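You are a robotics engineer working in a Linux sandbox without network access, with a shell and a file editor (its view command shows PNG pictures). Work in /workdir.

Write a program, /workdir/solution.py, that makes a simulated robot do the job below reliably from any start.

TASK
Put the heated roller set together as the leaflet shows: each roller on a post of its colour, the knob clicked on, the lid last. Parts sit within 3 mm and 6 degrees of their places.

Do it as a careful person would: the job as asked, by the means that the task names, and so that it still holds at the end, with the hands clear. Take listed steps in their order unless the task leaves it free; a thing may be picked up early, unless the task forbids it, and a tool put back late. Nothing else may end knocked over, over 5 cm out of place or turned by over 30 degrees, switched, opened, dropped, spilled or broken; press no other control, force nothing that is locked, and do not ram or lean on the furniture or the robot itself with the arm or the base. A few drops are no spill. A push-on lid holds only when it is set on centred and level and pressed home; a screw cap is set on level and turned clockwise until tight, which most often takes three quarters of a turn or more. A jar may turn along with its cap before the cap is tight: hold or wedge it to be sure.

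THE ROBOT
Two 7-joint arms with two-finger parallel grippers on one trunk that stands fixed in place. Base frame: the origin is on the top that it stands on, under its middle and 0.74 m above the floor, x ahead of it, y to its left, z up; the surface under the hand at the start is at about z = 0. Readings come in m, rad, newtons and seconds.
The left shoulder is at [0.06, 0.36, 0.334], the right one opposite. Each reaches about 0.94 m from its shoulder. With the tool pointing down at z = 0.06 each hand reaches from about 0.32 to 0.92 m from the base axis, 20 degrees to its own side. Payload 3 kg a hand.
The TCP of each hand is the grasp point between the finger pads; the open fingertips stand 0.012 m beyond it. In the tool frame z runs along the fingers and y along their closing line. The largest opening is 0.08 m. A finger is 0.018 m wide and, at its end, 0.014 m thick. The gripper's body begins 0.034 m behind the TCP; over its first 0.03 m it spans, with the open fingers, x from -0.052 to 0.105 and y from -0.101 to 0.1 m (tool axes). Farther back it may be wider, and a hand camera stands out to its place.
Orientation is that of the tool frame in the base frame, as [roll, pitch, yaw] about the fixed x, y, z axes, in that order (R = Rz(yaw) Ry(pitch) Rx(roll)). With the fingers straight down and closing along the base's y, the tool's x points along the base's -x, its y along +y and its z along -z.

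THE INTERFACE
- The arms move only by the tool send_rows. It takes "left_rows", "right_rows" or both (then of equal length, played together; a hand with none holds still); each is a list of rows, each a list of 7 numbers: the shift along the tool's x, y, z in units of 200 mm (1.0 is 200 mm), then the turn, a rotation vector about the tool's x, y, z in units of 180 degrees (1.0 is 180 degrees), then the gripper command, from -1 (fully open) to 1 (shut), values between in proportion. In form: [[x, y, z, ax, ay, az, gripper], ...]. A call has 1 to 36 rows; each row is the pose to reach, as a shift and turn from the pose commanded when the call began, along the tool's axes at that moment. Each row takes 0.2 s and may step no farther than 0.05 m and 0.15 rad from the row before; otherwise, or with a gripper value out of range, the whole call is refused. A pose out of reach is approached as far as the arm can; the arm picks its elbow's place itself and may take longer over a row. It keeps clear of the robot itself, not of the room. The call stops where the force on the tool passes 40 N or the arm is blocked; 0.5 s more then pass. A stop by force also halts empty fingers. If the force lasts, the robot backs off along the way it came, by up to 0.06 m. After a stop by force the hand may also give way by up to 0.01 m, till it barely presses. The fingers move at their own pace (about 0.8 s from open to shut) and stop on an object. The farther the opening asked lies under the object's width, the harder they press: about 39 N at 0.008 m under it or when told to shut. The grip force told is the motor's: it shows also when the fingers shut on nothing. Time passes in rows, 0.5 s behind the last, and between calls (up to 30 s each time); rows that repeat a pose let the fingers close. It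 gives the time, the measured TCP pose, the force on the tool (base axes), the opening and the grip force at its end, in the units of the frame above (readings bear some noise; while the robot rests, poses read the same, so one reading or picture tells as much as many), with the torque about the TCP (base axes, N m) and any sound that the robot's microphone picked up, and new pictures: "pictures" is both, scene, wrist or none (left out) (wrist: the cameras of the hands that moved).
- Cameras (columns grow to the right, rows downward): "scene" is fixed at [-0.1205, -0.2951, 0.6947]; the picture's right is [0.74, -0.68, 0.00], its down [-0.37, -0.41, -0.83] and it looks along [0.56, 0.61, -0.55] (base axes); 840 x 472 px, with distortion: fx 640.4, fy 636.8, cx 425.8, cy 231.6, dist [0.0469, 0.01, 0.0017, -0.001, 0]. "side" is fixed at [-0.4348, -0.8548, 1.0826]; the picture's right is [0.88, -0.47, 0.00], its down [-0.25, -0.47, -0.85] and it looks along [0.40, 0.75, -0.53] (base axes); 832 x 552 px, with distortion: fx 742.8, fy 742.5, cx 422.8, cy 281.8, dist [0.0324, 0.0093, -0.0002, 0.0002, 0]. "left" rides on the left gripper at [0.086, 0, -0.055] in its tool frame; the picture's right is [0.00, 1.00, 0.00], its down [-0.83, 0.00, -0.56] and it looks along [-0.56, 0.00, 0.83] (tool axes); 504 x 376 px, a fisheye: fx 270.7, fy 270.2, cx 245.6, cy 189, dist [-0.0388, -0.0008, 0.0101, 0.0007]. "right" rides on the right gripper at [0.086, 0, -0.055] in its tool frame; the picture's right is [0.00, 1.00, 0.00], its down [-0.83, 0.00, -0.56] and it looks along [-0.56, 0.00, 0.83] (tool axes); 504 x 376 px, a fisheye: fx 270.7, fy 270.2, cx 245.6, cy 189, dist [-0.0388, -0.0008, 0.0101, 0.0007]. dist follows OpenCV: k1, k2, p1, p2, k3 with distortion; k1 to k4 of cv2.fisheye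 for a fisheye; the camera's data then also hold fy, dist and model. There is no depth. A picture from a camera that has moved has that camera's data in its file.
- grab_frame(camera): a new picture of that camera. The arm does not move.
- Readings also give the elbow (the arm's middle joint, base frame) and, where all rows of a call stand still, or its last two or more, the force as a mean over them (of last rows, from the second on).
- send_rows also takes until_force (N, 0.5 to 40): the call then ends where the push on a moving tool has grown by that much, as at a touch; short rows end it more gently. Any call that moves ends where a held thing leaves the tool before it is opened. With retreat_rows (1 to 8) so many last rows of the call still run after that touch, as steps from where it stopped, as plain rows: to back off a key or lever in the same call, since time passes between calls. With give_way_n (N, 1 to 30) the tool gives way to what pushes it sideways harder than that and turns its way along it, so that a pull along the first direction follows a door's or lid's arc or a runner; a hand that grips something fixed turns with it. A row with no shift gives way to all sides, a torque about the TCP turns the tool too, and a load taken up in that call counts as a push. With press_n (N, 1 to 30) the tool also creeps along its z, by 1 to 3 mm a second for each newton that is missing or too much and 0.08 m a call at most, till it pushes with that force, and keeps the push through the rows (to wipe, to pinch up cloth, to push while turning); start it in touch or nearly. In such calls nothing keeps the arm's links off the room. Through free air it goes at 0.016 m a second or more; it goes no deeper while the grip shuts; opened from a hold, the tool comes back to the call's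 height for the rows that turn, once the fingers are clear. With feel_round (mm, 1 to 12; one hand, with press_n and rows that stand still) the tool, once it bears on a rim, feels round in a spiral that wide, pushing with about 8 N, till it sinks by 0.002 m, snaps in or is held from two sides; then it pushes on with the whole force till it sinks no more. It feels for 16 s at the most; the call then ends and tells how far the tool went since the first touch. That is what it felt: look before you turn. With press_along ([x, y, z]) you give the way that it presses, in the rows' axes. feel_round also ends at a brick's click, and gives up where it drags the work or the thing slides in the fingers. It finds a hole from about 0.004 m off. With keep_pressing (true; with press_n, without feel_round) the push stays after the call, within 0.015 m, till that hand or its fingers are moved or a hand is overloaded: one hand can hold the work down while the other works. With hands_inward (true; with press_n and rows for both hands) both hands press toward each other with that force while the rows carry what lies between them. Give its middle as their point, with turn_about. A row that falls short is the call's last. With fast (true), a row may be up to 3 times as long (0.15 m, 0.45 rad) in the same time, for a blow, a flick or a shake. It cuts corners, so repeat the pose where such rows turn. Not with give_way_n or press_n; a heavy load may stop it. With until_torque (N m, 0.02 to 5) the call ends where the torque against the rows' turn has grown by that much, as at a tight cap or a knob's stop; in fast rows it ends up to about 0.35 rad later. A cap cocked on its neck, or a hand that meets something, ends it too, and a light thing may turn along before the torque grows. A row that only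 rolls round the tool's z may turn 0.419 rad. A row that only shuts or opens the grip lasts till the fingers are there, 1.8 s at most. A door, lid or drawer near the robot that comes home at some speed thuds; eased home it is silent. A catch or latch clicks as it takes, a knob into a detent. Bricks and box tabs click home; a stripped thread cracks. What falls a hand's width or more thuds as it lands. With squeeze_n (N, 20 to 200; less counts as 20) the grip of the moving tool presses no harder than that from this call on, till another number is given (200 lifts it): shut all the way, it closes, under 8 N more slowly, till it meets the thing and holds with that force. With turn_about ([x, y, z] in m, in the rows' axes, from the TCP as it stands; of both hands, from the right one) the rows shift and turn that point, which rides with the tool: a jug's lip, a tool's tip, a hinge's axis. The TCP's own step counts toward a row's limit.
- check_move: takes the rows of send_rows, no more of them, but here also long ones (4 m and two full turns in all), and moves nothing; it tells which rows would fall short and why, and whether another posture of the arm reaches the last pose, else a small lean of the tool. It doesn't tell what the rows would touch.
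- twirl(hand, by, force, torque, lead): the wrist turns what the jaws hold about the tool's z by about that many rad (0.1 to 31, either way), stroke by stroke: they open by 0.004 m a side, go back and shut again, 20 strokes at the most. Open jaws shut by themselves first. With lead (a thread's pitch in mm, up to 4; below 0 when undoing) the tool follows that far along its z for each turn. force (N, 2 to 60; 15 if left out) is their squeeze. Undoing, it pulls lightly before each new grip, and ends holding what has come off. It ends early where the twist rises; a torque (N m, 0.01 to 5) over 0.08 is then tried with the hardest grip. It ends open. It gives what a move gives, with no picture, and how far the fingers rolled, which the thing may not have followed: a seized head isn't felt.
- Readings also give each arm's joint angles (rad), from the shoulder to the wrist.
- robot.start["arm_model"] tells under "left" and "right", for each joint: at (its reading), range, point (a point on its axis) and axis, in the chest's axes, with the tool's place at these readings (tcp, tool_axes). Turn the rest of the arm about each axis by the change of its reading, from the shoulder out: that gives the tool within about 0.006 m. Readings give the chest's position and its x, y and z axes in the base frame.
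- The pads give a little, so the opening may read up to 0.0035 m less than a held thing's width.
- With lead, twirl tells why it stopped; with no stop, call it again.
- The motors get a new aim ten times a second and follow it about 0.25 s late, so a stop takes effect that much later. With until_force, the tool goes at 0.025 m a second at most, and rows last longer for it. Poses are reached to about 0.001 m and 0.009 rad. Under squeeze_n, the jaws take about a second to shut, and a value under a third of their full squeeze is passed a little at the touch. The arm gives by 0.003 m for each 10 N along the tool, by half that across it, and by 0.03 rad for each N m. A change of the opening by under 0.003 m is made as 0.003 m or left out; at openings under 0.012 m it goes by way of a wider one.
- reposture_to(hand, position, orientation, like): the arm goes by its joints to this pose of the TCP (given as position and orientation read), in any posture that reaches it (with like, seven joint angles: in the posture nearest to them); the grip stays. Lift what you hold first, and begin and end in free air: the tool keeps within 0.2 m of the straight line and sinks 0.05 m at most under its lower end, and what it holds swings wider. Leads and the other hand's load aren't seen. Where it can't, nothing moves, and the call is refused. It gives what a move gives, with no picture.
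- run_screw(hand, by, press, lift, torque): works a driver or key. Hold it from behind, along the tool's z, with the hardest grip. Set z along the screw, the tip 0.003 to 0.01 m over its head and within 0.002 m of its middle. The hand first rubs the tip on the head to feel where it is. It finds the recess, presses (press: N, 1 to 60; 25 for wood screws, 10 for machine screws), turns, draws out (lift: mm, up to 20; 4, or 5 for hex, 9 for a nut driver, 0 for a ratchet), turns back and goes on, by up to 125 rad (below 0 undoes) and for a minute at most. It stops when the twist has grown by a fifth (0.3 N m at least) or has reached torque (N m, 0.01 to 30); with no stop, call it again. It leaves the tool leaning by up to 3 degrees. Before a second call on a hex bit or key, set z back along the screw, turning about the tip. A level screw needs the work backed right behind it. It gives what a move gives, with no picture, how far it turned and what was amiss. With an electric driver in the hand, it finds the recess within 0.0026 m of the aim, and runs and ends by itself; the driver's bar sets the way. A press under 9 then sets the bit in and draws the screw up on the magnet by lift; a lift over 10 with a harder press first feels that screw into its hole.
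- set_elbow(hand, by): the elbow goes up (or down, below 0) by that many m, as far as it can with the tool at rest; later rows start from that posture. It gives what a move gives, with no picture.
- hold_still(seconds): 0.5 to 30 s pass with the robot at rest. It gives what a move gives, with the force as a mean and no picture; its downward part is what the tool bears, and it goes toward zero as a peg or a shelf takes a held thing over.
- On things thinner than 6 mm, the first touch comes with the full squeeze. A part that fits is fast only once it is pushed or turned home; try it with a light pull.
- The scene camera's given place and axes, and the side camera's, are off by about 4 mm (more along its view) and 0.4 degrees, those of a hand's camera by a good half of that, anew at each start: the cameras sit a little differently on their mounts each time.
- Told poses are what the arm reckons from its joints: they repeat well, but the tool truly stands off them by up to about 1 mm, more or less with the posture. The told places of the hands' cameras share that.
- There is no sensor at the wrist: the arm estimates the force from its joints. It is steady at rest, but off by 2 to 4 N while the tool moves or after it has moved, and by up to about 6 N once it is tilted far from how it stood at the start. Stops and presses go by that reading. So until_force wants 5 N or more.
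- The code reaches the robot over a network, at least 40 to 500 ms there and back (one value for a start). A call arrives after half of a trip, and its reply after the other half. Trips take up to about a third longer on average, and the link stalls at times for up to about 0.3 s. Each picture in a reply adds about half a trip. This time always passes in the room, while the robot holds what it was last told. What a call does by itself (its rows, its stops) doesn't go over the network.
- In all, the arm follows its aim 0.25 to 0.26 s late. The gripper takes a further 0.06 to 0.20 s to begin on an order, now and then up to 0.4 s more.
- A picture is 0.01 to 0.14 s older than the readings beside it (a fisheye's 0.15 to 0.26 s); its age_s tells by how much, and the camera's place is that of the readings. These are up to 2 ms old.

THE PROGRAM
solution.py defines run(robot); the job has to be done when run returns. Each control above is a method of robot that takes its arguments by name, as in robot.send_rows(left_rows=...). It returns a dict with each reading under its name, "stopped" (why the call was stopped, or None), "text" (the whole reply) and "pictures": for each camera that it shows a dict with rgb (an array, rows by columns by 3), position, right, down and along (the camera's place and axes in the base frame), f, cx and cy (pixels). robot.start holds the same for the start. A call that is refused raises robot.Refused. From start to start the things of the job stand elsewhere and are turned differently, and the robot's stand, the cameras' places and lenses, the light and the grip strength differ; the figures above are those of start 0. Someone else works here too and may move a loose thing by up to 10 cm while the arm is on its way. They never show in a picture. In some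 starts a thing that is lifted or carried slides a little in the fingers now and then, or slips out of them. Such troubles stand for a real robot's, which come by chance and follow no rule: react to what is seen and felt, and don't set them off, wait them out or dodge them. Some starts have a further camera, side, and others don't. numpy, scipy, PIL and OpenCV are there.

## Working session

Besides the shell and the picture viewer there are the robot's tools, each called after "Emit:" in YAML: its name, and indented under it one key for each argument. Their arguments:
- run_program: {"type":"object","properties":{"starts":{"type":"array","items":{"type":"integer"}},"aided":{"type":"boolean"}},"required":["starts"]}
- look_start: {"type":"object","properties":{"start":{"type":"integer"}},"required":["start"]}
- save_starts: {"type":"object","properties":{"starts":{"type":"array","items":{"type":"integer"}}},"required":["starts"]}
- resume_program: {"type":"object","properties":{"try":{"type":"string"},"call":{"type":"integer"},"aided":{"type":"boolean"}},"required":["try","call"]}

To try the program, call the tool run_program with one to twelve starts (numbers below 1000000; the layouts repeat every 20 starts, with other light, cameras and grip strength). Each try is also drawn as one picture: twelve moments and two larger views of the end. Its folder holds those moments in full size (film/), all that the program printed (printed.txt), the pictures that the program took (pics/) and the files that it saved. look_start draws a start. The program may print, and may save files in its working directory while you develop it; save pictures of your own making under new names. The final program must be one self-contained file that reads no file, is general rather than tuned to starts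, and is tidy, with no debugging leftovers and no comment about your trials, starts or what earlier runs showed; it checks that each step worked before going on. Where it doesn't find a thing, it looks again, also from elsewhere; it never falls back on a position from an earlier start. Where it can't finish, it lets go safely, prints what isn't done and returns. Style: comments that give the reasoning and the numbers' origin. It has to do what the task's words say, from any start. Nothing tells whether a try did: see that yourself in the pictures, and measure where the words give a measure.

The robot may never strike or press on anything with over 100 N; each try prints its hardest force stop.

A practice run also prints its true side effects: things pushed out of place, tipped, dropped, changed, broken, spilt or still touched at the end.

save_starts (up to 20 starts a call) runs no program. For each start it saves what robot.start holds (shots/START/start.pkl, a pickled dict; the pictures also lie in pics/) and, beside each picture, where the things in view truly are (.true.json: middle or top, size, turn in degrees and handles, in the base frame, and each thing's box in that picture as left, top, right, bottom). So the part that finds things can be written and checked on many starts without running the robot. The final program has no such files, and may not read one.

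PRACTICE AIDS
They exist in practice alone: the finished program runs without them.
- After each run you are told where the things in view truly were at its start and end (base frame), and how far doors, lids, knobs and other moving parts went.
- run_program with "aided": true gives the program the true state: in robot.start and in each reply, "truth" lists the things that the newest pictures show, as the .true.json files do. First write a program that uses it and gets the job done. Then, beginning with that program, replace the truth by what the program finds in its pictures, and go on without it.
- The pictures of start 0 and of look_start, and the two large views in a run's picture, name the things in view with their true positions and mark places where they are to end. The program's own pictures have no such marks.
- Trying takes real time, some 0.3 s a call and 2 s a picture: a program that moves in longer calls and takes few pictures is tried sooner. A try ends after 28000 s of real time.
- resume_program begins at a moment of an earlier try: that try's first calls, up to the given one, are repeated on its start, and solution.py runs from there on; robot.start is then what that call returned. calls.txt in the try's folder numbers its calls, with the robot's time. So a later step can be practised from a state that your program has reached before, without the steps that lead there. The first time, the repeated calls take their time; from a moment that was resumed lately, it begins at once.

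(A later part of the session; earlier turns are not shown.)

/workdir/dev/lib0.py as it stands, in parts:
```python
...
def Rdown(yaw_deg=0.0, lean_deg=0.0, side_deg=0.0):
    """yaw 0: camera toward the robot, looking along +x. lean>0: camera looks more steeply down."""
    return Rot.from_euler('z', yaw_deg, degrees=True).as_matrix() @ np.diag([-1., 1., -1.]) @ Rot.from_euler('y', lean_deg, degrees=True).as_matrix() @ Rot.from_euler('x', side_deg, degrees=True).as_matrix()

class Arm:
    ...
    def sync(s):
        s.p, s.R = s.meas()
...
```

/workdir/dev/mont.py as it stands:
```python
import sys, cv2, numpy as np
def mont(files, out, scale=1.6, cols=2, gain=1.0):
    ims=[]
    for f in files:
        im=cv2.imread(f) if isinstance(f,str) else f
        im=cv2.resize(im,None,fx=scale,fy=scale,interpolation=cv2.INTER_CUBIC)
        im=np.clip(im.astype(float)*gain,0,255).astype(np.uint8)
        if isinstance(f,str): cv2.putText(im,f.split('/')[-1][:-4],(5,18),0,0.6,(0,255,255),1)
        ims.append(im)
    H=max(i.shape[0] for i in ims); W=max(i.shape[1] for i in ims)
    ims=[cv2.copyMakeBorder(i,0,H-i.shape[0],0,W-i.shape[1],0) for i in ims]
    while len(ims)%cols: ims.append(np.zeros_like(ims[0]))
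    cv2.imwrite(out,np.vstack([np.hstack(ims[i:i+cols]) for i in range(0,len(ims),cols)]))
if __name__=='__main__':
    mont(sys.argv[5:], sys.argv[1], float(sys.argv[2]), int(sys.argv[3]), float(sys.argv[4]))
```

```bash
cd /workdir; grep -n reposture runs/010_start25/calls.txt | tail -3; grep -n reposture runs/010_start23/calls.txt | tail -3; cat shots/*/pics/*.true.json shots/*/*.true.json 2>/dev/null | grep -o '"name": "[^"]*"' | sort | uniq -c
cat dev/lib0.py - > solution.py <<'E'

import builtins
LOG=open('log.txt','w')
def print(*a): builtins.print(*a,file=LOG,flush=True)
def G(w): return float(np.clip(1-2*w/0.08,-1,1))
def run(robot):
    a = Arm(robot); a.g=G(.03)
    def go(*x,**k):
        r=a.go(*x,**k)
        if 'heard' in r['text']: print('HEARD',r['text'].split('heard')[1])
        for t in r.get('truth',[]):
            if k.get('pictures') and 'roller' not in t['name'].split()[-1] and 'claw' not in t['name']: print('TRUTH',t)
        return r
    def home(R=Rdown(15)):
        go([a.p[0],a.p[1],.2]); go([.40,.45,.24],R)
    def down(p,f=6,step=.002):
        r=go(p,step=step,until_force=f); a.sync(); print('STOP',a.p,r['left_contact_force']); return r
    R=Rdown(0,-15)
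    go([.33,.66,.19],Rdown(0,0),G(.038)); go([.22,.765,.07],R,pictures='wrist'); go([.22,.765,.0305],step=.005,until_force=8); go(a.p,g=1)
    go([.22,.765,.14],step=.02,pictures='wrist'); go([.30,.69,.15]); go([.328,.575,.14]); go([.328,.575,.085],step=.01,pictures='wrist')
    for f in (6,10,10,10,10):
        r=down([.328,.575,.062],f,.001)
        if 'snap' in r['text']: break
    r=go(a.p,pictures='wrist'); go(a.p,g=G(.032)); go(a.p+[0,0,.04],step=.01,pictures='wrist'); go([.33,.6,.17],Rdown(0,0),G(.064))
    R=Rdown(0,-10)
    go([.22,.68,.08],R,pictures='wrist'); go([.22,.68,.037],step=.005,until_force=8); go(a.p,g=1); go([.22,.68,.17],step=.02,pictures='wrist')
    go([.36,.6,.17],Rdown(0,5)); go([.40,.42,.17]); go([.42,.24,.10],R); go([.42,.24,.05],step=.01); down([.42,.24,.03]); go(a.p,g=G(.064)); go([.42,.24,.08],Rdown(0,10),pictures='wrist')
    go([.42,.24,.041],step=.005,until_force=8); go(a.p,g=1); go([.42,.24,.15],step=.02,pictures='wrist'); go([.328,.4247,.15]); go([.328,.4247,.10],step=.01,pictures='wrist'); down([.328,.4247,.075])
    go(a.p,g=G(.058)); go(a.p+[0,0,.05],step=.01,pictures='wrist'); home()
    go([.385,.727,.19],Rdown(0),G(.04),pictures='wrist'); go([.385,.727,.14],pictures='wrist'); go([.385,.727,.100],step=.005,until_force=8); go(a.p,g=1,pictures='wrist')
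    go([.385,.727,.23],step=.02,pictures='wrist'); go([.40,.60,.23],Rdown(-90),step=.03); go([.424,.495,.22],step=.02,hold=1,pictures='both'); go([.424,.495,.16],step=.005,until_force=8,pictures='wrist')
    down([.424,.495,.13]); go(a.p,pictures='both'); go(a.p,g=G(.03)); go(a.p+[0,0,.04],step=.01,pictures='both')
    go([.40,.45,.24],Rdown(0,10),pictures='both'); robot.grab_frame(camera='right')
    go([.40,.62,.24],Rdown(0,10),pictures='both')
E
```

```text
245:245 395.0 s reposture_to
261:261 415.0 s reposture_to
276:276 442.4 s reposture_to
245:245 446.4 s reposture_to
260:260 470.5 s reposture_to
275:275 500.2 s reposture_to
    320 "name": "claw clip"
    320 "name": "large heated roller"
    320 "name": "medium heated roller"
    320 "name": "small heated roller"
```

Emit:
resume_program:
  try: "010_start25"
  call: 261
  aided: true

```text
start 25: the program ran to its end; ended at 505 s after 53 calls; force stops 0; side effects: none; picture: runs/011_start25/film.png
truly, at the start (base frame, m): large heated roller middle [0.225, 0.182, 0.043], turned -90.0 degrees; large heated roller middle [0.297, 0.251, 0.043], turned -90.0 degrees; large heated roller middle [0.441, 0.32, 0.043], turned -90.0 degrees; large heated roller middle [0.441, 0.182, 0.043], turned -90.0 degrees; medium heated roller middle [0.225, 0.32, 0.043], turned -90.0 degrees; medium heated roller middle [0.297, 0.182, 0.043], turned -90.0 degrees; medium heated roller middle [0.369, 0.251, 0.043], turned -90.0 degrees; medium heated roller middle [0.441, 0.251, 0.043], turned -90.0 degrees; small heated roller middle [0.225, 0.251, 0.043], turned -90.0 degrees; small heated roller middle [0.297, 0.32, 0.043], turned -90.0 degrees; small heated roller middle [0.369, 0.32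, 0.043], turned -90.0 degrees; small heated roller middle [0.369, 0.182, 0.043], turned -90.0 degrees; claw clip middle [0.24, 0.59, 0.035], turned -90.0 degrees; claw clip middle [0.24, 0.53, 0.035], turned -90.0 degrees; claw clip middle [0.24, 0.47, 0.035], turned -90.0 degrees; claw clip middle [0.24, 0.41, 0.035], turned -90.0 degrees
truly, at the end (base frame, m): large heated roller middle [0.466, 0.448, 0.083], turned 2.0 degrees; large heated roller middle [0.465, 0.494, 0.083], turned -24.0 degrees; large heated roller middle [0.465, 0.588, 0.083], turned -35.0 degrees; large heated roller middle [0.465, 0.542, 0.083], turned -20.0 degrees; medium heated roller middle [0.422, 0.447, 0.083], turned -21.0 degrees; medium heated roller middle [0.422, 0.494, 0.083], turned -15.0 degrees; medium heated roller middle [0.422, 0.588, 0.083], turned -33.0 degrees; medium heated roller middle [0.423, 0.542, 0.083], turned -35.0 degrees; small heated roller middle [0.384, 0.447, 0.083], turned -59.0 degrees; small heated roller middle [0.384, 0.495, 0.083], turned -81.0 degrees; small heated roller middle [0.384, 0.588, 0.083], turned -82.0 degrees; small heated roller middle [0.385, 0.541, 0.083], turned -60.0 degrees; claw clip middle [0.469, 0.4, 0.075], turned -180.0 degrees; claw clip middle [0.439, 0.4, 0.075], turned 180.0 degrees; claw clip middle [0.41, 0.4, 0.075], turned 180.0 degrees; claw clip middle [0.38, 0.4, 0.075], turned -179.0 degrees
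```

```bash
cd /workdir; grep -E '^(go|STOP|HEARD|TRUTH)' runs/011_start25/log.txt | sed 's/q \[[^]]*\]//; s/stopped in row/row/' | cut -c1-150 | awk '/TRUTH/{if(s[$0]++)next}1'; ls runs/011_start25/pics | grep png | tr '\n' ' '
```

```text
go [0.33 0.66 0.19] err [-0.6  0.2 -0.2] [-0.09  0.06  0.09] F [0.0, 0.9, -0.3] w 0.0382  None
go [0.22  0.765 0.07 ] err [-0.7 -0.1  0.6] [ 0.03  0.1  -0.08] F [-0.7, 0.9, -0.1] w 0.0382  None
go [0.22   0.765  0.0305] err [-0.3 -0.1  0.6] [0.03 0.22 0.04] F [0.3, 0.8, 0.3] w 0.0382  None
go [0.22   0.765  0.0305] err [-0.3 -0.1  0.6] [0.03 0.22 0.04] F [0.2, 0.7, 0.5] w 0.0248  None
go [0.22  0.765 0.14 ] err [-0.8 -0.4  0.1] [-0.09  0.22  0.01] F [-1.0, 1.6, -1.2] w 0.0248  None
go [0.3  0.69 0.15] err [ 0.1 -0.3  0.9] [0.03 0.22 0.04] F [-0.8, 1.9, -0.5] w 0.0248  None
go [0.328 0.575 0.14 ] err [-0.1 -0.3  0.4] [0.03 0.22 0.04] F [-0.7, 1.3, -0.6] w 0.0248  None
go [0.328 0.575 0.085] err [ 0.1  0.5 -0.1] [0.03 0.22 0.04] F [1.1, 1.0, -1.2] w 0.0248  None
go [0.328 0.575 0.062] err [-0.4 -0.3 10.4] [-0.09  0.22  0.01] F [0.7, 1.4, -0.5] w 0.0248  row 16 (left hand): the force on the tool changed by as m
STOP [0.3276 0.5747 0.0724] [0.7, 1.4, -0.5]
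go [0.328 0.575 0.062] err [-0.4 -0.3 10.3] [0. 0. 0.] F [0.1, 1.0, 0.3] w 0.0248  row 3 (left hand): the force on the tool changed by as much as was 
STOP [0.3276 0.5747 0.0723] [0.1, 1.0, 0.3]
go [0.328 0.575 0.062] err [-0.4 -0.3 10.3] [0. 0. 0.] F [-0.3, 1.2, 1.3] w 0.0248  row 4 (left hand): the force on the tool changed by as much as was
STOP [0.3276 0.5747 0.0723] [-0.3, 1.2, 1.3]
go [0.328 0.575 0.062] err [-0.4 -0.2 10.3] [0. 0. 0.] F [-0.9, 0.4, 2.1] w 0.0248  row 4 (left hand): the force on the tool changed by as much as was
STOP [0.3276 0.5748 0.0723] [-0.9, 0.4, 2.1]
go [0.328 0.575 0.062] err [-0.4 -0.1 10.3] [0. 0. 0.] F [-0.7, 0.9, 1.9] w 0.0248  row 4 (left hand): the force on the tool changed by as much as was
STOP [0.3276 0.5749 0.0723] [-0.7, 0.9, 1.9]
go [0.3276 0.5749 0.0723] err [0.1 0.1 0. ] [0. 0. 0.] F [-0.5, 1.7, 0.6] w 0.0248  None
go [0.3276 0.5749 0.0723] err [ 0.1  0.1 -0.1] [0. 0. 0.] F [-0.4, 1.6, -0.6] w 0.032  None
go [0.3276 0.5749 0.1123] err [ 0.5  0.2 -0.4] [0. 0. 0.] F [0.1, 0.2, -2.7] w 0.032  None
go [0.33 0.6  0.17] err [-0.5  0.8 -0.2] [ 0.03 -0.11 -0.03] F [-0.2, -0.5, 0.2] w 0.0641  None
go [0.22 0.68 0.08] err [-0.2  0.2 -0.1] [ 0.2  -0.2  -0.28] F [-0.7, 0.0, 1.2] w 0.0641  None
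go [0.22  0.68  0.037] err [ 0.5  0.3 -0.5] [ 0.32 -0.03 -0.15] F [-0.7, 1.1, -0.3] w 0.0641  None
go [0.22  0.68  0.037] err [0.2 0.3 0.3] [ 0.31 -0.31 -0.15] F [-0.4, 0.2, 4.5] w 0.0511  None
go [0.22 0.68 0.17] err [-1.1  0.  -0.4] [ 0.03 -0.31 -0.03] F [0.5, 0.8, -1.3] w 0.0511  None
go [0.36 0.6  0.17] err [ 0.6 -0.5 -0.5] [ 0.09 -0.3  -0.1 ] F [-1.5, 1.3, -1.0] w 0.0511  None
go [0.4  0.42 0.17] err [ 0.  -0.7 -0.5] [ 0.21 -0.3   0.02] F [0.0, 1.8, -1.0] w 0.0511  None
go [0.42 0.24 0.1 ] err [-0.1  0.  -0.5] [ 0.02 -0.2   0.04] F [-0.5, 1.6, 0.0] w 0.0511  None
go [0.42 0.24 0.05] err [ 0.3  0.6 -0.2] [ 0.09 -0.2   0.05] F [0.0, -0.1, -0.2] w 0.0511  None
go [0.42 0.24 0.03] err [0.3 0.5 7.3] [ 0.09 -0.08  0.05] F [-0.4, 0.9, 1.0] w 0.0511  row 8 (left hand): the force on the tool changed by as much as 
STOP [0.4203 0.2405 0.0373] [-0.4, 0.9, 1.0]
go [0.4203 0.2405 0.0373] err [0.  0.1 0. ] [0. 0. 0.] F [0.4, 1.1, -0.2] w 0.0641  None
go [0.42 0.24 0.08] err [0.  0.5 0. ] [0.09 0.08 0.02] F [-0.1, -0.2, -1.6] w 0.0641  None
go [0.42  0.24  0.041] err [ 0.6 -0.1 -0.4] [ 0.2  -0.03 -0.  ] F [0.0, -0.4, -0.8] w 0.0641  None
go [0.42  0.24  0.041] err [ 0.6 -0.2 -0.5] [ 0.09 -0.03 -0.11] F [-0.2, -0.3, -0.4] w 0.0511  None
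go [0.42 0.24 0.15] err [  0.8  -0.1 -42.8] [ 0.09 -0.2  -0.11] F [-0.2, 1.0, -1.0] w 0.0  row 4 (left hand): the held thing left the tool; the comman
go [0.328  0.4247 0.15  ] err [0.1 0.  0.3] [-0.29 -0.29  0.05] F [0.1, 1.8, -0.2] w 0.0  None
go [0.328  0.4247 0.1   ] err [ 0.  -0.3 -0.5] [0. 0. 0.] F [0.0, 1.2, -0.3] w 0.0  None
go [0.328  0.4247 0.075 ] err [1.  0.1 3.5] [-0.   -0.17  0.  ] F [0.6, 0.3, 0.9] w 0.0  row 13 (left hand): the force on the tool changed by as much 
STOP [0.329  0.4248 0.0785] [0.6, 0.3, 0.9]
go [0.329  0.4248 0.0785] err [-1.1 -0.6 -0.1] [0. 0. 0.] F [0.3, 1.6, -0.2] w 0.058  None
go [0.329  0.4248 0.1285] err [-1.1 -0.3 -0.2] [-0.   -0.11  0.11] F [0.0, 1.3, 0.2] w 0.058  None
go [0.329  0.4248 0.2   ] err [-1.4  0.  -0.6] [-0.   -0.11 -0.  ] F [0.5, 0.6, -1.1] w 0.058  None
go [0.4  0.45 0.24] err [-0.7  0.   0. ] [-0.2  -0.05  0.1 ] F [-0.8, 2.0, -1.1] w 0.058  None
go [0.385 0.727 0.19 ] err [-0.6 -1.2  0.8] [0.09 0.29 0.02] F [0.1, 0.6, -0.7] w 0.04  None
go [0.385 0.727 0.14 ] err [-1.6 -0.1  0.3] [0.09 0.29 0.02] F [0.6, 0.4, 0.3] w 0.04  None
go [0.385 0.727 0.1  ] err [-1.4  0.1  0.8] [0.09 0.29 0.02] F [0.4, 0.3, -0.9] w 0.04  None
go [0.385 0.727 0.1  ] err [-1.6  0.1  0.6] [ 0.09  0.29 -0.09] F [-0.1, -0.6, -0.2] w 0.0158  None
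go [0.385 0.727 0.23 ] err [-0.9 -0.2 -0.3] [-0.03  0.29  0.02] F [0.0, -0.1, -3.2] w 0.0158  None
go [0.4  0.6  0.23] err [-0.8 -0.2  0.9] [-0.12  0.26  0.47] F [0.2, 1.6, -3.1] w 0.0158  None
go [0.424 0.495 0.22 ] err [-1.1  0.   0.5] [ 0.    0.32 -0.22] F [-0.1, 0.7, -2.8] w 0.0158  None
go [0.424 0.495 0.16 ] err [-1.  -0.8  0.3] [ 0.    0.21 -0.1 ] F [0.7, 1.2, -2.7] w 0.0158  None
go [0.424 0.495 0.13 ] err [-0.8 -0.2 20.7] [ 0.    0.21 -0.1 ] F [2.2, 0.4, -2.7] w 0.0158  row 7 (left hand): the force on the tool changed by as mu
STOP [0.4232 0.4948 0.1507] [2.2, 0.4, -2.7]
go [0.4232 0.4948 0.1507] err [0. 0. 0.] [0. 0. 0.] F [2.2, 0.5, -2.7] w 0.0158  None
go [0.4232 0.4948 0.1507] err [0.1 0.  0.1] [0. 0. 0.] F [0.4, 1.2, -0.1] w 0.0299  None
go [0.4232 0.4948 0.1907] err [-0.2 -0.2  0. ] [0.   0.   0.11] F [0.3, -0.1, -1.2] w 0.0299  None
go [0.4  0.45 0.24] err [-0.4 -0.2 -0.2] [ 0.03 -0.2   0.09] F [-0.3, 1.3, -1.4] w 0.0299  None
go [0.4  0.62 0.24] err [ 0.1 -0.7 -0.5] [ 0.03 -0.09  0.09] F [-0.2, 1.2, -0.3] w 0.0299  None
306_left.png 309_left.png 312_left.png 319_left.png 321_left.png 323_left.png 326_left.png 334_left.png 337_left.png 339_left.png 342_left.png 345_left.png 346_left.png 349_left.png 350_left.png 352_left.png 352_scene.png 353_left.png 355_left.png 355_scene.png 357_left.png 357_scene.png 358_left.png 358_scene.png 359_right.png 360_left.png 360_scene.png 
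```

```bash
cd /workdir; python3 dev/mont.py tmp/a.png 0.76 4 1.3 $(for n in 306 312 319 321 323 337 339 342 346 352 355 358; do echo runs/011_start25/pics/${n}_left.png; done)
```

```text
(no output)
```

View /workdir/tmp/a.png

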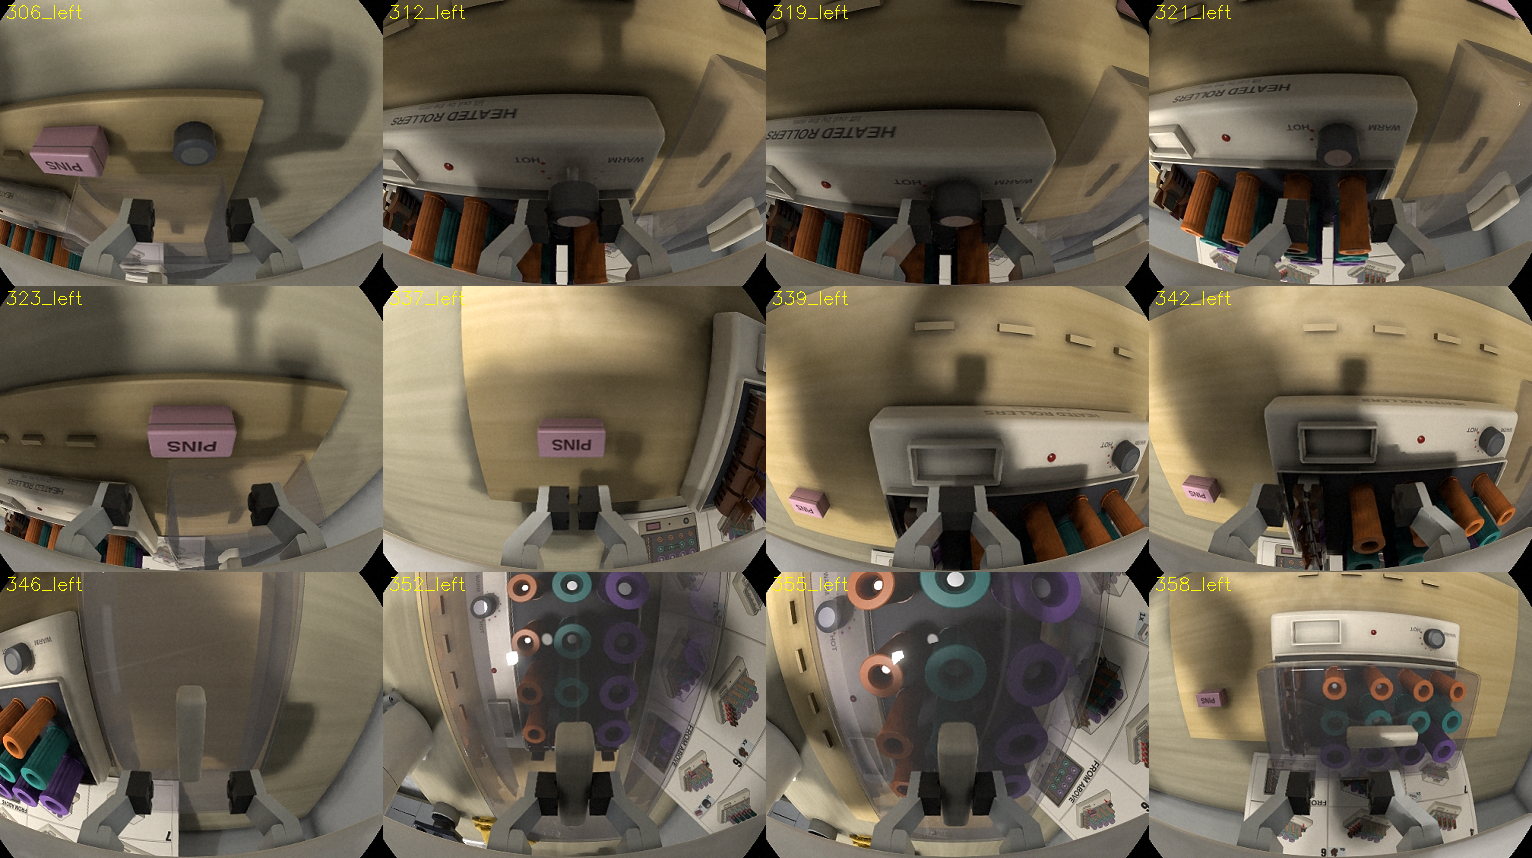

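```bash
cd /workdir; tail -12 runs/011_start25/calls.txt; cat dev/lib0.py - > solution.py <<'E'

import builtins
LOG=open('log.txt','w')
def print(*a): builtins.print(*a,file=LOG,flush=True)
def G(w): return float(np.clip(1-2*w/0.08,-1,1))
def run(robot):
    a = Arm(robot); a.g=1.0; a.R=Rdown(-90)
    a.sync(); R=Rdown(-90)
    def go(*x,**k):
        r=a.go(*x,**k)
        if 'heard' in r['text']: print('HEARD',r['text'].split('heard')[1])
        return r
    best=None
    for dx,dy in [(0,0),(2,0),(-2,0),(0,2),(0,-2),(4,0),(2,2),(2,-2),(-2,2),(-2,-2),(0,4),(0,-4),(-4,0)]:
        p=np.array([.424+dx/1000,.495+dy/1000,.156])
        go([a.p[0],a.p[1],.156],step=.005); go(p,R)
        r=go([p[0],p[1],.134],step=.002,until_force=6); a.sync(); print('PROBE',dx,dy,a.p,r['left_contact_force'])
        if best is None or a.p[2]<best[2]: best=a.p.copy()
    go([a.p[0],a.p[1],.156],step=.005); go([best[0],best[1],.156],R); go(best+[0,0,.0015],step=.002,until_force=6)
    c=best+[0,0,.0015]
    for d in ([1,0,0],[-1,0,0],[0,1,0],[0,-1,0]):
        r=go(c+np.array(d)*.008,R,step=.0005,until_force=5); a.sync(); print('WALL',d,a.p,r['left_contact_force'],bool(r['stopped'])); go(c,R,step=.002)
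    go(c-[0,0,.008],step=.002,until_force=6); a.sync(); print('PROBE end',a.p)
    go(a.p,pictures='both'); go(a.p,g=G(.03)); go(a.p+[0,0,.05],step=.01,g=None,pictures='wrist')
    go(a.p,g=-1)
    for p,y,l in (([.40,.45,.22],0,10),([.42,.52,.2],-90,0),([.42,.46,.2],90,0),([.36,.50,.17],0,-10),([.42,.62,.18],-90,-15),([.42,.36,.18],90,-15)):
        go([a.p[0],a.p[1],.22]); go([p[0],p[1],.22],Rdown(y,l)); go(p,hold=1,pictures='wrist')
E
```

```text
303 484.4 s send_rows
304 486.3 s send_rows
305 489.3 s send_rows
306 491.2 s send_rows
307 494.3 s send_rows
308 496.2 s send_rows
309 496.9 s send_rows
310 498.0 s send_rows
311 499.5 s send_rows
312 502.5 s send_rows
313 502.6 s grab_frame
314 504.8 s send_rows
```

Emit:
resume_program:
  try: "011_start25"
  call: 307

```text
start 25: the program ran to its end; ended at 625 s after 73 calls; force stops 0; side effects: none; picture: runs/012_start25/film.png
truly, at the start (base frame, m): large heated roller middle [0.225, 0.182, 0.043], turned -90.0 degrees; large heated roller middle [0.297, 0.251, 0.043], turned -90.0 degrees; large heated roller middle [0.441, 0.32, 0.043], turned -90.0 degrees; large heated roller middle [0.441, 0.182, 0.043], turned -90.0 degrees; medium heated roller middle [0.225, 0.32, 0.043], turned -90.0 degrees; medium heated roller middle [0.297, 0.182, 0.043], turned -90.0 degrees; medium heated roller middle [0.369, 0.251, 0.043], turned -90.0 degrees; medium heated roller middle [0.441, 0.251, 0.043], turned -90.0 degrees; small heated roller middle [0.225, 0.251, 0.043], turned -90.0 degrees; small heated roller middle [0.297, 0.32, 0.043], turned -90.0 degrees; small heated roller middle [0.369, 0.32, 0.043], turned -90.0 degrees; small heated roller middle [0.369, 0.182, 0.043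], turned -90.0 degrees; claw clip middle [0.24, 0.59, 0.035], turned -90.0 degrees; claw clip middle [0.24, 0.53, 0.035], turned -90.0 degrees; claw clip middle [0.24, 0.47, 0.035], turned -90.0 degrees; claw clip middle [0.24, 0.41, 0.035], turned -90.0 degrees
truly, at the end (base frame, m): large heated roller middle [0.466, 0.448, 0.083], turned 2.0 degrees; large heated roller middle [0.465, 0.494, 0.083], turned -24.0 degrees; large heated roller middle [0.465, 0.588, 0.083], turned -35.0 degrees; large heated roller middle [0.465, 0.542, 0.083], turned -20.0 degrees; medium heated roller middle [0.422, 0.447, 0.083], turned -21.0 degrees; medium heated roller middle [0.422, 0.494, 0.083], turned -15.0 degrees; medium heated roller middle [0.422, 0.588, 0.083], turned -33.0 degrees; medium heated roller middle [0.423, 0.542, 0.083], turned -35.0 degrees; small heated roller middle [0.384, 0.447, 0.083], turned -59.0 degrees; small heated roller middle [0.384, 0.495, 0.083], turned -81.0 degrees; small heated roller middle [0.384, 0.588, 0.083], turned -82.0 degrees; small heated roller middle [0.385, 0.541, 0.083], turned -60.0 degrees; claw clip middle [0.469, 0.4, 0.075], turned -180.0 degrees; claw clip middle [0.439, 0.4, 0.075], turned 180.0 degrees; claw clip middle [0.41, 0.4, 0.075], turned 180.0 degrees; claw clip middle [0.38, 0.4, 0.075], turned -179.0 degrees
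```

```bash
cd /workdir; grep -E '^(PROBE|WALL|HEARD)' runs/012_start25/log.txt; ls runs/012_start25/pics | grep png | tr '\n' ' '
```

```text
PROBE 0 0 [0.4235 0.4945 0.1338] [-0.3, 0.8, -1.8]
PROBE 2 0 [0.4261 0.4958 0.134 ] [0.5, 0.7, 0.7]
PROBE -2 0 [0.4219 0.4947 0.1342] [-0.5, 0.0, 0.2]
PROBE 0 2 [0.4239 0.497  0.1342] [0.2, 1.3, 0.5]
PROBE 0 -2 [0.4242 0.4927 0.1337] [0.8, 1.6, 0.9]
PROBE 4 0 [0.4283 0.4954 0.1343] [0.7, 1.2, 0.0]
PROBE 2 2 [0.4259 0.4964 0.1338] [-1.2, -0.3, 1.0]
PROBE 2 -2 [0.4256 0.4938 0.1344] [0.2, 1.4, 0.5]
PROBE -2 2 [0.4226 0.4964 0.1344] [-0.5, 0.4, 1.5]
PROBE -2 -2 [0.4218 0.4933 0.1332] [0.5, 0.6, -0.6]
PROBE 0 4 [0.4239 0.4984 0.1345] [-0.6, -0.3, 0.2]
PROBE 0 -4 [0.4242 0.4913 0.1335] [0.7, 0.1, 0.7]
PROBE -4 0 [0.4201 0.4948 0.1343] [-0.4, 0.6, 0.4]
WALL [1, 0, 0] [0.429  0.493  0.1342] [0.1, 1.2, -0.6] False
WALL [-1, 0, 0] [0.4143 0.4937 0.1349] [-0.1, 1.2, 0.3] False
WALL [0, 1, 0] [0.4214 0.5019 0.1345] [0.6, -0.8, -0.4] False
WALL [0, -1, 0] [0.4221 0.4841 0.135 ] [0.4, 0.2, 0.1] False
PROBE end [0.4222 0.4935 0.1273]
355_left.png 410_left.png 410_scene.png 412_left.png 416_left.png 419_left.png 422_left.png 425_left.png 428_left.png 432_left.png 
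```

```bash
cd /workdir; grep -E '^go' runs/012_start25/log.txt | sed 's/q \[[^]]*\]//; s/stopped in row/row/' | cut -c1-150 | sed -n '1,7p;50,58p'; python3 dev/mont.py tmp/a.png 1.0 3 1.3 $(for n in 355 410 412 416 425 428; do echo runs/012_start25/pics/${n}_left.png; done)
```

```text
go [0.4229 0.4952 0.156 ] err [-0.4 -0.2  0.5] [0. 0. 0.] F [-0.6, 0.0, 0.3] w 0.0  None
go [0.424 0.495 0.156] err [-0.6 -0.6  0.3] [-0.    0.21  0.01] F [-0.4, 0.1, 0.3] w 0.0  None
go [0.424 0.495 0.134] err [-0.5 -0.5 -0.2] [-0.    0.21  0.01] F [-0.3, 0.8, -1.8] w 0.0  None
go [0.4235 0.4945 0.156 ] err [-0.3  0.   0. ] [0. 0. 0.] F [0.0, 1.4, -1.0] w 0.0  None
go [0.426 0.495 0.156] err [0.  0.5 0.1] [-0.17 -0.21 -0.1 ] F [-0.9, -0.1, -0.2] w 0.0  None
go [0.426 0.495 0.134] err [0.1 0.8 0. ] [-0.17 -0.21  0.01] F [0.5, 0.7, 0.7] w 0.0  None
go [0.4261 0.4958 0.156 ] err [-0.5 -0.4  0.4] [-0.   -0.   -0.11] F [-0.3, 0.8, -1.4] w 0.0  None
go [0.4218 0.4933 0.1347] err [0.4 0.8 0.1] [ 0.   -0.21  0.07] F [-0.4, 1.7, -0.1] w 0.0  None
go [0.4218 0.4933 0.1267] err [0.4 0.2 0.6] [ 0.   -0.21  0.07] F [-1.2, 0.9, 1.5] w 0.0  None
go [0.4222 0.4935 0.1273] err [-0.1 -0.1  0. ] [0. 0. 0.] F [-1.1, 1.0, 1.4] w 0.0  None
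go [0.4222 0.4935 0.1273] err [-0.1 -0.1  0. ] [0. 0. 0.] F [-1.1, 1.0, 1.5] w 0.0299  None
go [0.4222 0.4935 0.1773] err [-0.9  0.1 -0.5] [ 0.   -0.11  0.  ] F [-0.8, 1.8, -1.6] w 0.0299  None
go [0.4222 0.4935 0.1773] err [-0.9  0.1 -0.8] [ 0.    0.   -0.34] F [-0.8, 1.8, -1.4] w 0.0799  None
go [0.4222 0.4935 0.22  ] err [-0.3  0.4 -0.9] [ 0.11 -0.11 -0.46] F [0.8, 1.3, 0.0] w 0.0799  None
go [0.4  0.45 0.22] err [-0.3  0.4 -0.8] [ 0.09  0.2  -0.16] F [1.4, 1.0, 0.5] w 0.0799  None
go [0.4  0.45 0.22] err [-0.2  0.5 -0.7] [-0.03  0.2  -0.49] F [1.3, 1.0, 0.4] w 0.0799  None
```

View /workdir/tmp/a.png

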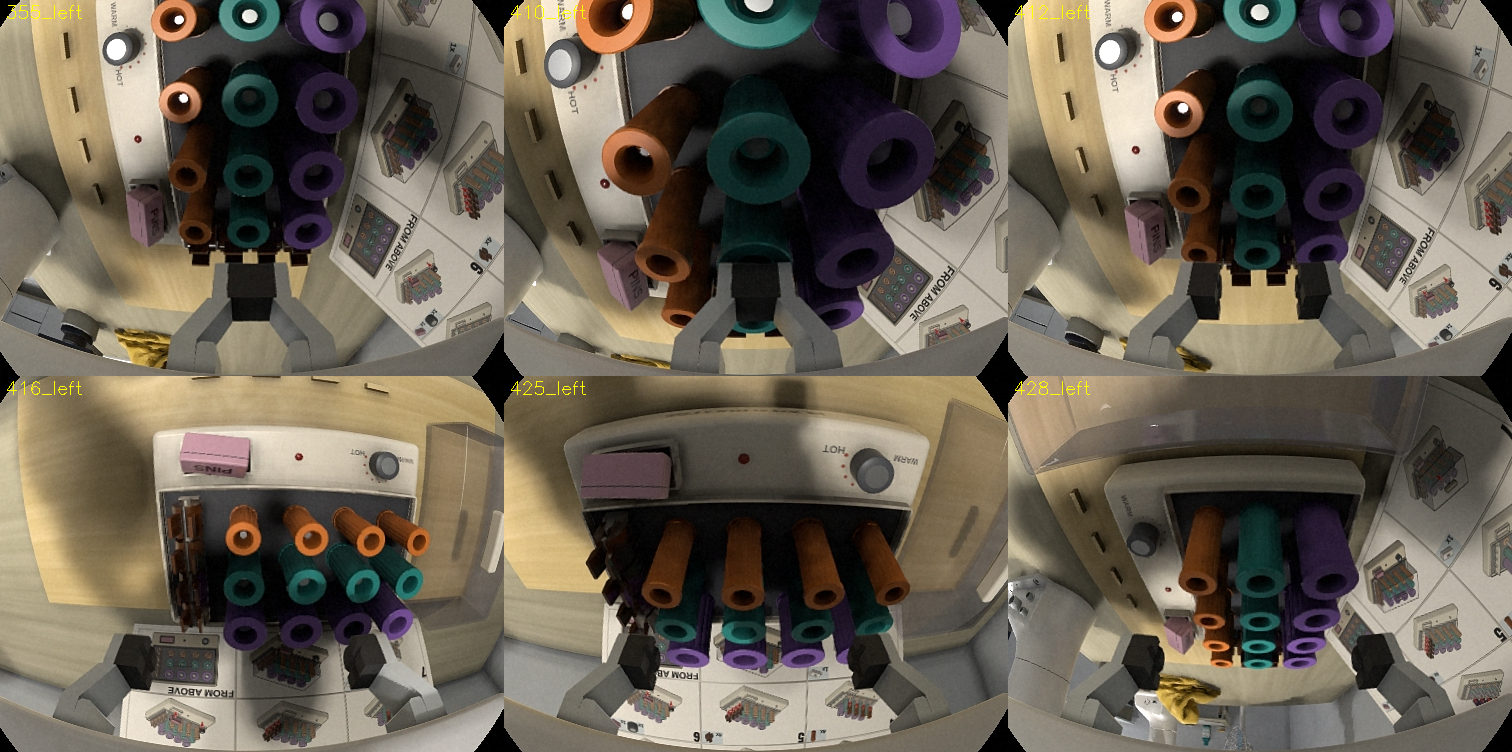

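```bash
cd /workdir; cat dev/lib0.py - > solution.py <<'E'

import builtins
LOG=open('log.txt','w')
def print(*a): builtins.print(*a,file=LOG,flush=True)
def G(w): return float(np.clip(1-2*w/0.08,-1,1))
def run(robot):
    a = Arm(robot); b = Arm(robot, 'right')
    b.go([0.42,-0.40,0.33], Rdown())
    def go(*x,**k):
        r=a.go(*x,**k)
        if 'heard' in r['text']: print('HEARD',r['text'].split('heard')[1])
        if k.get('pictures'): print('PIC',r['clock'])
        return r
    def down(p,f=6,step=.002):
        r=go(p,step=step,until_force=f); a.sync(); print('STOP',f,a.p,r['left_contact_force'],r['stopped'] and r['stopped'][30:90]); return r
    if a.p[1]>0.7: go([0.33,0.66,0.29], Rdown(0,20))
    for p,y,l in (([.40,.48,.26],0,25),([.36,.68,.24],0,25),([.40,.27,.24],0,25),([.42,.10,.22],-20,25),([.43,.50,.16],0,25),([.42,.47,.17],-90,0),([.42,.56,.15],90,10),([.44,.50,.22],0,0)):
        go(p,Rdown(y,l),hold=2,pictures='wrist')
    R=Rdown(0,-15)
    go([.33,.66,.19],Rdown(0,0),G(.038)); go([.22,.765,.07],R,hold=2,pictures='wrist'); go([.22,.765,.0305],step=.005,until_force=8); go(a.p,g=1)
    go([.22,.765,.14],step=.02,hold=2,pictures='wrist'); go([.30,.69,.15]); go([.328,.575,.14]); go([.328,.575,.085],step=.01,hold=2,pictures='wrist')
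    down([.328,.575,.062],6,.001)
    for f in (12,16,20,25,30,35):
        r=down([.328,.575,a.p[2]-.016],f,.001)
        if 'snap' in r['text']: break
    r=go(a.p,pictures='wrist'); go(a.p,g=G(.032)); go(a.p+[0,0,.04],step=.01,hold=2,pictures='wrist'); go([.33,.6,.17],Rdown(0,0),G(.064))
    R=Rdown(0,-10)
    go([.22,.68,.08],R,hold=2,pictures='wrist'); go([.22,.68,.037],step=.005,until_force=8); go(a.p,g=1); go([.22,.68,.17],step=.02,hold=2,pictures='wrist')
    go([.36,.6,.17],Rdown(0,5)); go([.42,.42,.17]); go([.45,.05,.12],R); go([.45,.05,.04],step=.01); down([.45,.05,.02]); go(a.p,g=G(.064)); go([.45,.05,.07],Rdown(0,10),hold=2,pictures='wrist')
    go([.45,.05,.029],step=.005,until_force=8); go(a.p,g=1); go([.45,.05,.15],step=.02,hold=2,pictures='wrist'); go([.40,.35,.15]); go([.328,.4247,.15]); go([.328,.4247,.10],step=.01,hold=2,pictures='wrist'); down([.328,.4247,.075])
    go(a.p,g=G(.058)); go(a.p+[0,0,.05],step=.01,hold=2,pictures='wrist'); go([.38,.5,.2])
    go([.385,.727,.2],Rdown(0,25),G(.04),hold=2,pictures='wrist'); go([.385,.727,.17],Rdown(90,10),hold=2,pictures='wrist'); go([.385,.727,.17],Rdown(-60,0),hold=2,pictures='wrist'); go([.385,.727,.14],Rdown(0),hold=2,pictures='wrist'); go([.385,.727,.102],step=.005,until_force=8); go(a.p,g=1,pictures='wrist')
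    R=Rdown(-90)
    go([.385,.727,.22],step=.02,hold=2,pictures='wrist'); go([.40,.60,.22],R,step=.03); go([.424,.495,.21],step=.02,hold=2,pictures='wrist'); go([.424,.495,.16],step=.005,until_force=8)
    best=None
    for dx,dy in [(0,0),(2,0),(-2,0),(0,2),(0,-2),(4,0),(0,4),(0,-4),(-4,0)]:
        p=np.array([.424+dx/1000,.495+dy/1000,.158])
        go([a.p[0],a.p[1],.158],step=.005); go(p,R)
        r=go([p[0],p[1],.136],step=.002,until_force=6); a.sync(); print('PROBE',dx,dy,a.p,r['left_contact_force'])
        if best is None or a.p[2]<best[2]: best=a.p.copy()
    go([a.p[0],a.p[1],.158],step=.005); go([best[0],best[1],.158],R); go(best+[0,0,.0015],step=.002,until_force=6)
    c=best+[0,0,.0015]
    for d in ([1,0,0],[-1,0,0],[0,1,0],[0,-1,0]):
        r=go(c+np.array(d)*.006,R,step=.0005,until_force=5); a.sync(); print('WALL',d,a.p,r['left_contact_force'],bool(r['stopped'])); go(c,R,step=.002)
    go(c-[0,0,.008],step=.002,until_force=6); a.sync(); print('PROBE end',a.p)
    go(a.p,pictures='wrist'); go(a.p,g=G(.03)); go(a.p+[0,0,.05],step=.01,hold=2,pictures='wrist')
    go(a.p,g=-1)
    for p,y,l in (([.40,.45,.22],0,10),([.42,.46,.2],90,0),([.36,.50,.17],0,-10),([.42,.62,.18],-90,-15)):
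        go([a.p[0],a.p[1],.22]); go([p[0],p[1],.22],Rdown(y,l)); go(p,hold=2,pictures='wrist')
E
cp solution.py dev/probe.py
```

```text
(no output)
```

Emit:
run_program:
  starts: [28,29,30]
  aided: true

```text
start 28: the program ran to its end; ended at 217 s after 112 calls; force stops 0; side effects: none; picture: runs/013_start28/film.png
truly, at the start (base frame, m): large heated roller middle [0.225, 0.182, 0.043], turned -90.0 degrees; large heated roller middle [0.297, 0.251, 0.043], turned -90.0 degrees; large heated roller middle [0.441, 0.32, 0.043], turned -90.0 degrees; large heated roller middle [0.441, 0.182, 0.043], turned -90.0 degrees; medium heated roller middle [0.225, 0.32, 0.043], turned -90.0 degrees; medium heated roller middle [0.297, 0.182, 0.043], turned -90.0 degrees; medium heated roller middle [0.369, 0.251, 0.043], turned -90.0 degrees; medium heated roller middle [0.441, 0.251, 0.043], turned -90.0 degrees; small heated roller middle [0.225, 0.251, 0.043], turned -90.0 degrees; small heated roller middle [0.297, 0.32, 0.043], turned -90.0 degrees; small heated roller middle [0.369, 0.32, 0.043], turned -90.0 degrees; small heated roller middle [0.369, 0.182, 0.043], turned -90.0 degrees; claw clip middle [0.24, 0.59, 0.035], turned -90.0 degrees; claw clip middle [0.24, 0.53, 0.035], turned -90.0 degrees; claw clip middle [0.24, 0.47, 0.035], turned -90.0 degrees; claw clip middle [0.24, 0.41, 0.035], turned -90.0 degrees
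truly, at the end (base frame, m): large heated roller middle [0.225, 0.182, 0.043], turned -90.0 degrees; large heated roller middle [0.297, 0.251, 0.043], turned -90.0 degrees; large heated roller middle [0.441, 0.32, 0.043], turned -90.0 degrees; large heated roller middle [0.441, 0.182, 0.043], turned -90.0 degrees; medium heated roller middle [0.225, 0.32, 0.043], turned -90.0 degrees; medium heated roller middle [0.297, 0.182, 0.043], turned -90.0 degrees; medium heated roller middle [0.369, 0.251, 0.043], turned -90.0 degrees; medium heated roller middle [0.441, 0.251, 0.043], turned -90.0 degrees; small heated roller middle [0.225, 0.251, 0.043], turned -90.0 degrees; small heated roller middle [0.297, 0.32, 0.043], turned -90.0 degrees; small heated roller middle [0.369, 0.32, 0.043], turned -90.0 degrees; small heated roller middle [0.369, 0.182, 0.043], turned -90.0 degrees; claw clip middle [0.24, 0.59, 0.035], turned -90.0 degrees; claw clip middle [0.24, 0.53, 0.035], turned -90.0 degrees; claw clip middle [0.24, 0.47, 0.035], turned -90.0 degrees; claw clip middle [0.24, 0.41, 0.035], turned -90.0 degrees

start 29: the program ran to its end; ended at 206 s after 112 calls; force stops 0; side effects: none; picture: runs/013_start29/film.png
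truly, at the start (base frame, m): large heated roller middle [0.225, 0.182, 0.043], turned -90.0 degrees; large heated roller middle [0.297, 0.251, 0.043], turned -90.0 degrees; large heated roller middle [0.441, 0.32, 0.043], turned -90.0 degrees; large heated roller middle [0.441, 0.182, 0.043], turned -90.0 degrees; medium heated roller middle [0.225, 0.32, 0.043], turned -90.0 degrees; medium heated roller middle [0.297, 0.182, 0.043], turned -90.0 degrees; medium heated roller middle [0.369, 0.251, 0.043], turned -90.0 degrees; medium heated roller middle [0.441, 0.251, 0.043], turned -90.0 degrees; small heated roller middle [0.225, 0.251, 0.043], turned -90.0 degrees; small heated roller middle [0.297, 0.32, 0.043], turned -90.0 degrees; small heated roller middle [0.369, 0.32, 0.043], turned -90.0 degrees; small heated roller middle [0.369, 0.182, 0.043], turned -90.0 degrees; claw clip middle [0.24, 0.59, 0.035], turned -90.0 degrees; claw clip middle [0.24, 0.53, 0.035], turned -90.0 degrees; claw clip middle [0.24, 0.47, 0.035], turned -90.0 degrees; claw clip middle [0.24, 0.41, 0.035], turned -90.0 degrees
truly, at the end (base frame, m): large heated roller middle [0.225, 0.182, 0.043], turned -90.0 degrees; large heated roller middle [0.297, 0.251, 0.043], turned -90.0 degrees; large heated roller middle [0.441, 0.32, 0.043], turned -90.0 degrees; large heated roller middle [0.441, 0.182, 0.043], turned -90.0 degrees; medium heated roller middle [0.225, 0.32, 0.043], turned -90.0 degrees; medium heated roller middle [0.297, 0.182, 0.043], turned -90.0 degrees; medium heated roller middle [0.369, 0.251, 0.043], turned -90.0 degrees; medium heated roller middle [0.441, 0.251, 0.043], turned -90.0 degrees; small heated roller middle [0.225, 0.251, 0.043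], turned -90.0 degrees; small heated roller middle [0.297, 0.32, 0.043], turned -90.0 degrees; small heated roller middle [0.369, 0.32, 0.043], turned -90.0 degrees; small heated roller middle [0.369, 0.182, 0.043], turned -90.0 degrees; claw clip middle [0.24, 0.59, 0.035], turned -90.0 degrees; claw clip middle [0.24, 0.53, 0.035], turned -90.0 degrees; claw clip middle [0.24, 0.47, 0.035], turned -90.0 degrees; claw clip middle [0.24, 0.41, 0.035], turned -90.0 degrees

start 30: the program ran to its end; ended at 241 s after 112 calls; force stops 0; side effects: none; picture: runs/013_start30/film.png
truly, at the start (base frame, m): large heated roller middle [0.225, 0.182, 0.043], turned -90.0 degrees; large heated roller middle [0.297, 0.251, 0.043], turned -90.0 degrees; large heated roller middle [0.441, 0.32, 0.043], turned -90.0 degrees; large heated roller middle [0.441, 0.182, 0.043], turned -90.0 degrees; medium heated roller middle [0.225, 0.32, 0.043], turned -90.0 degrees; medium heated roller middle [0.297, 0.182, 0.043], turned -90.0 degrees; medium heated roller middle [0.369, 0.251, 0.043], turned -90.0 degrees; medium heated roller middle [0.441, 0.251, 0.043], turned -90.0 degrees; small heated roller middle [0.225, 0.251, 0.043], turned -90.0 degrees; small heated roller middle [0.297, 0.32, 0.043], turned -90.0 degrees; small heated roller middle [0.369, 0.32, 0.043], turned -90.0 degrees; small heated roller middle [0.369, 0.182, 0.043], turned -90.0 degrees; claw clip middle [0.24, 0.59, 0.035], turned -90.0 degrees; claw clip middle [0.24, 0.53, 0.035], turned -90.0 degrees; claw clip middle [0.24, 0.47, 0.035], turned -90.0 degrees; claw clip middle [0.24, 0.41, 0.035], turned -90.0 degrees
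truly, at the end (base frame, m): large heated roller middle [0.225, 0.182, 0.043], turned -90.0 degrees; large heated roller middle [0.297, 0.251, 0.043], turned -90.0 degrees; large heated roller middle [0.441, 0.32, 0.043], turned -90.0 degrees; large heated roller middle [0.441, 0.182, 0.043], turned -90.0 degrees; medium heated roller middle [0.225, 0.32, 0.043], turned -90.0 degrees; medium heated roller middle [0.297, 0.182, 0.043], turned -90.0 degrees; medium heated roller middle [0.369, 0.251, 0.043], turned -90.0 degrees; medium heated roller middle [0.441, 0.251, 0.043], turned -90.0 degrees; small heated roller middle [0.225, 0.251, 0.043], turned -90.0 degrees; small heated roller middle [0.297, 0.32, 0.043], turned -90.0 degrees; small heated roller middle [0.369, 0.32, 0.043], turned -90.0 degrees; small heated roller middle [0.369, 0.182, 0.043], turned -90.0 degrees; claw clip middle [0.24, 0.59, 0.035], turned -90.0 degrees; claw clip middle [0.24, 0.53, 0.035], turned -90.0 degrees; claw clip middle [0.24, 0.47, 0.035], turned -90.0 degrees; claw clip middle [0.24, 0.41, 0.035], turned -90.0 degrees
```

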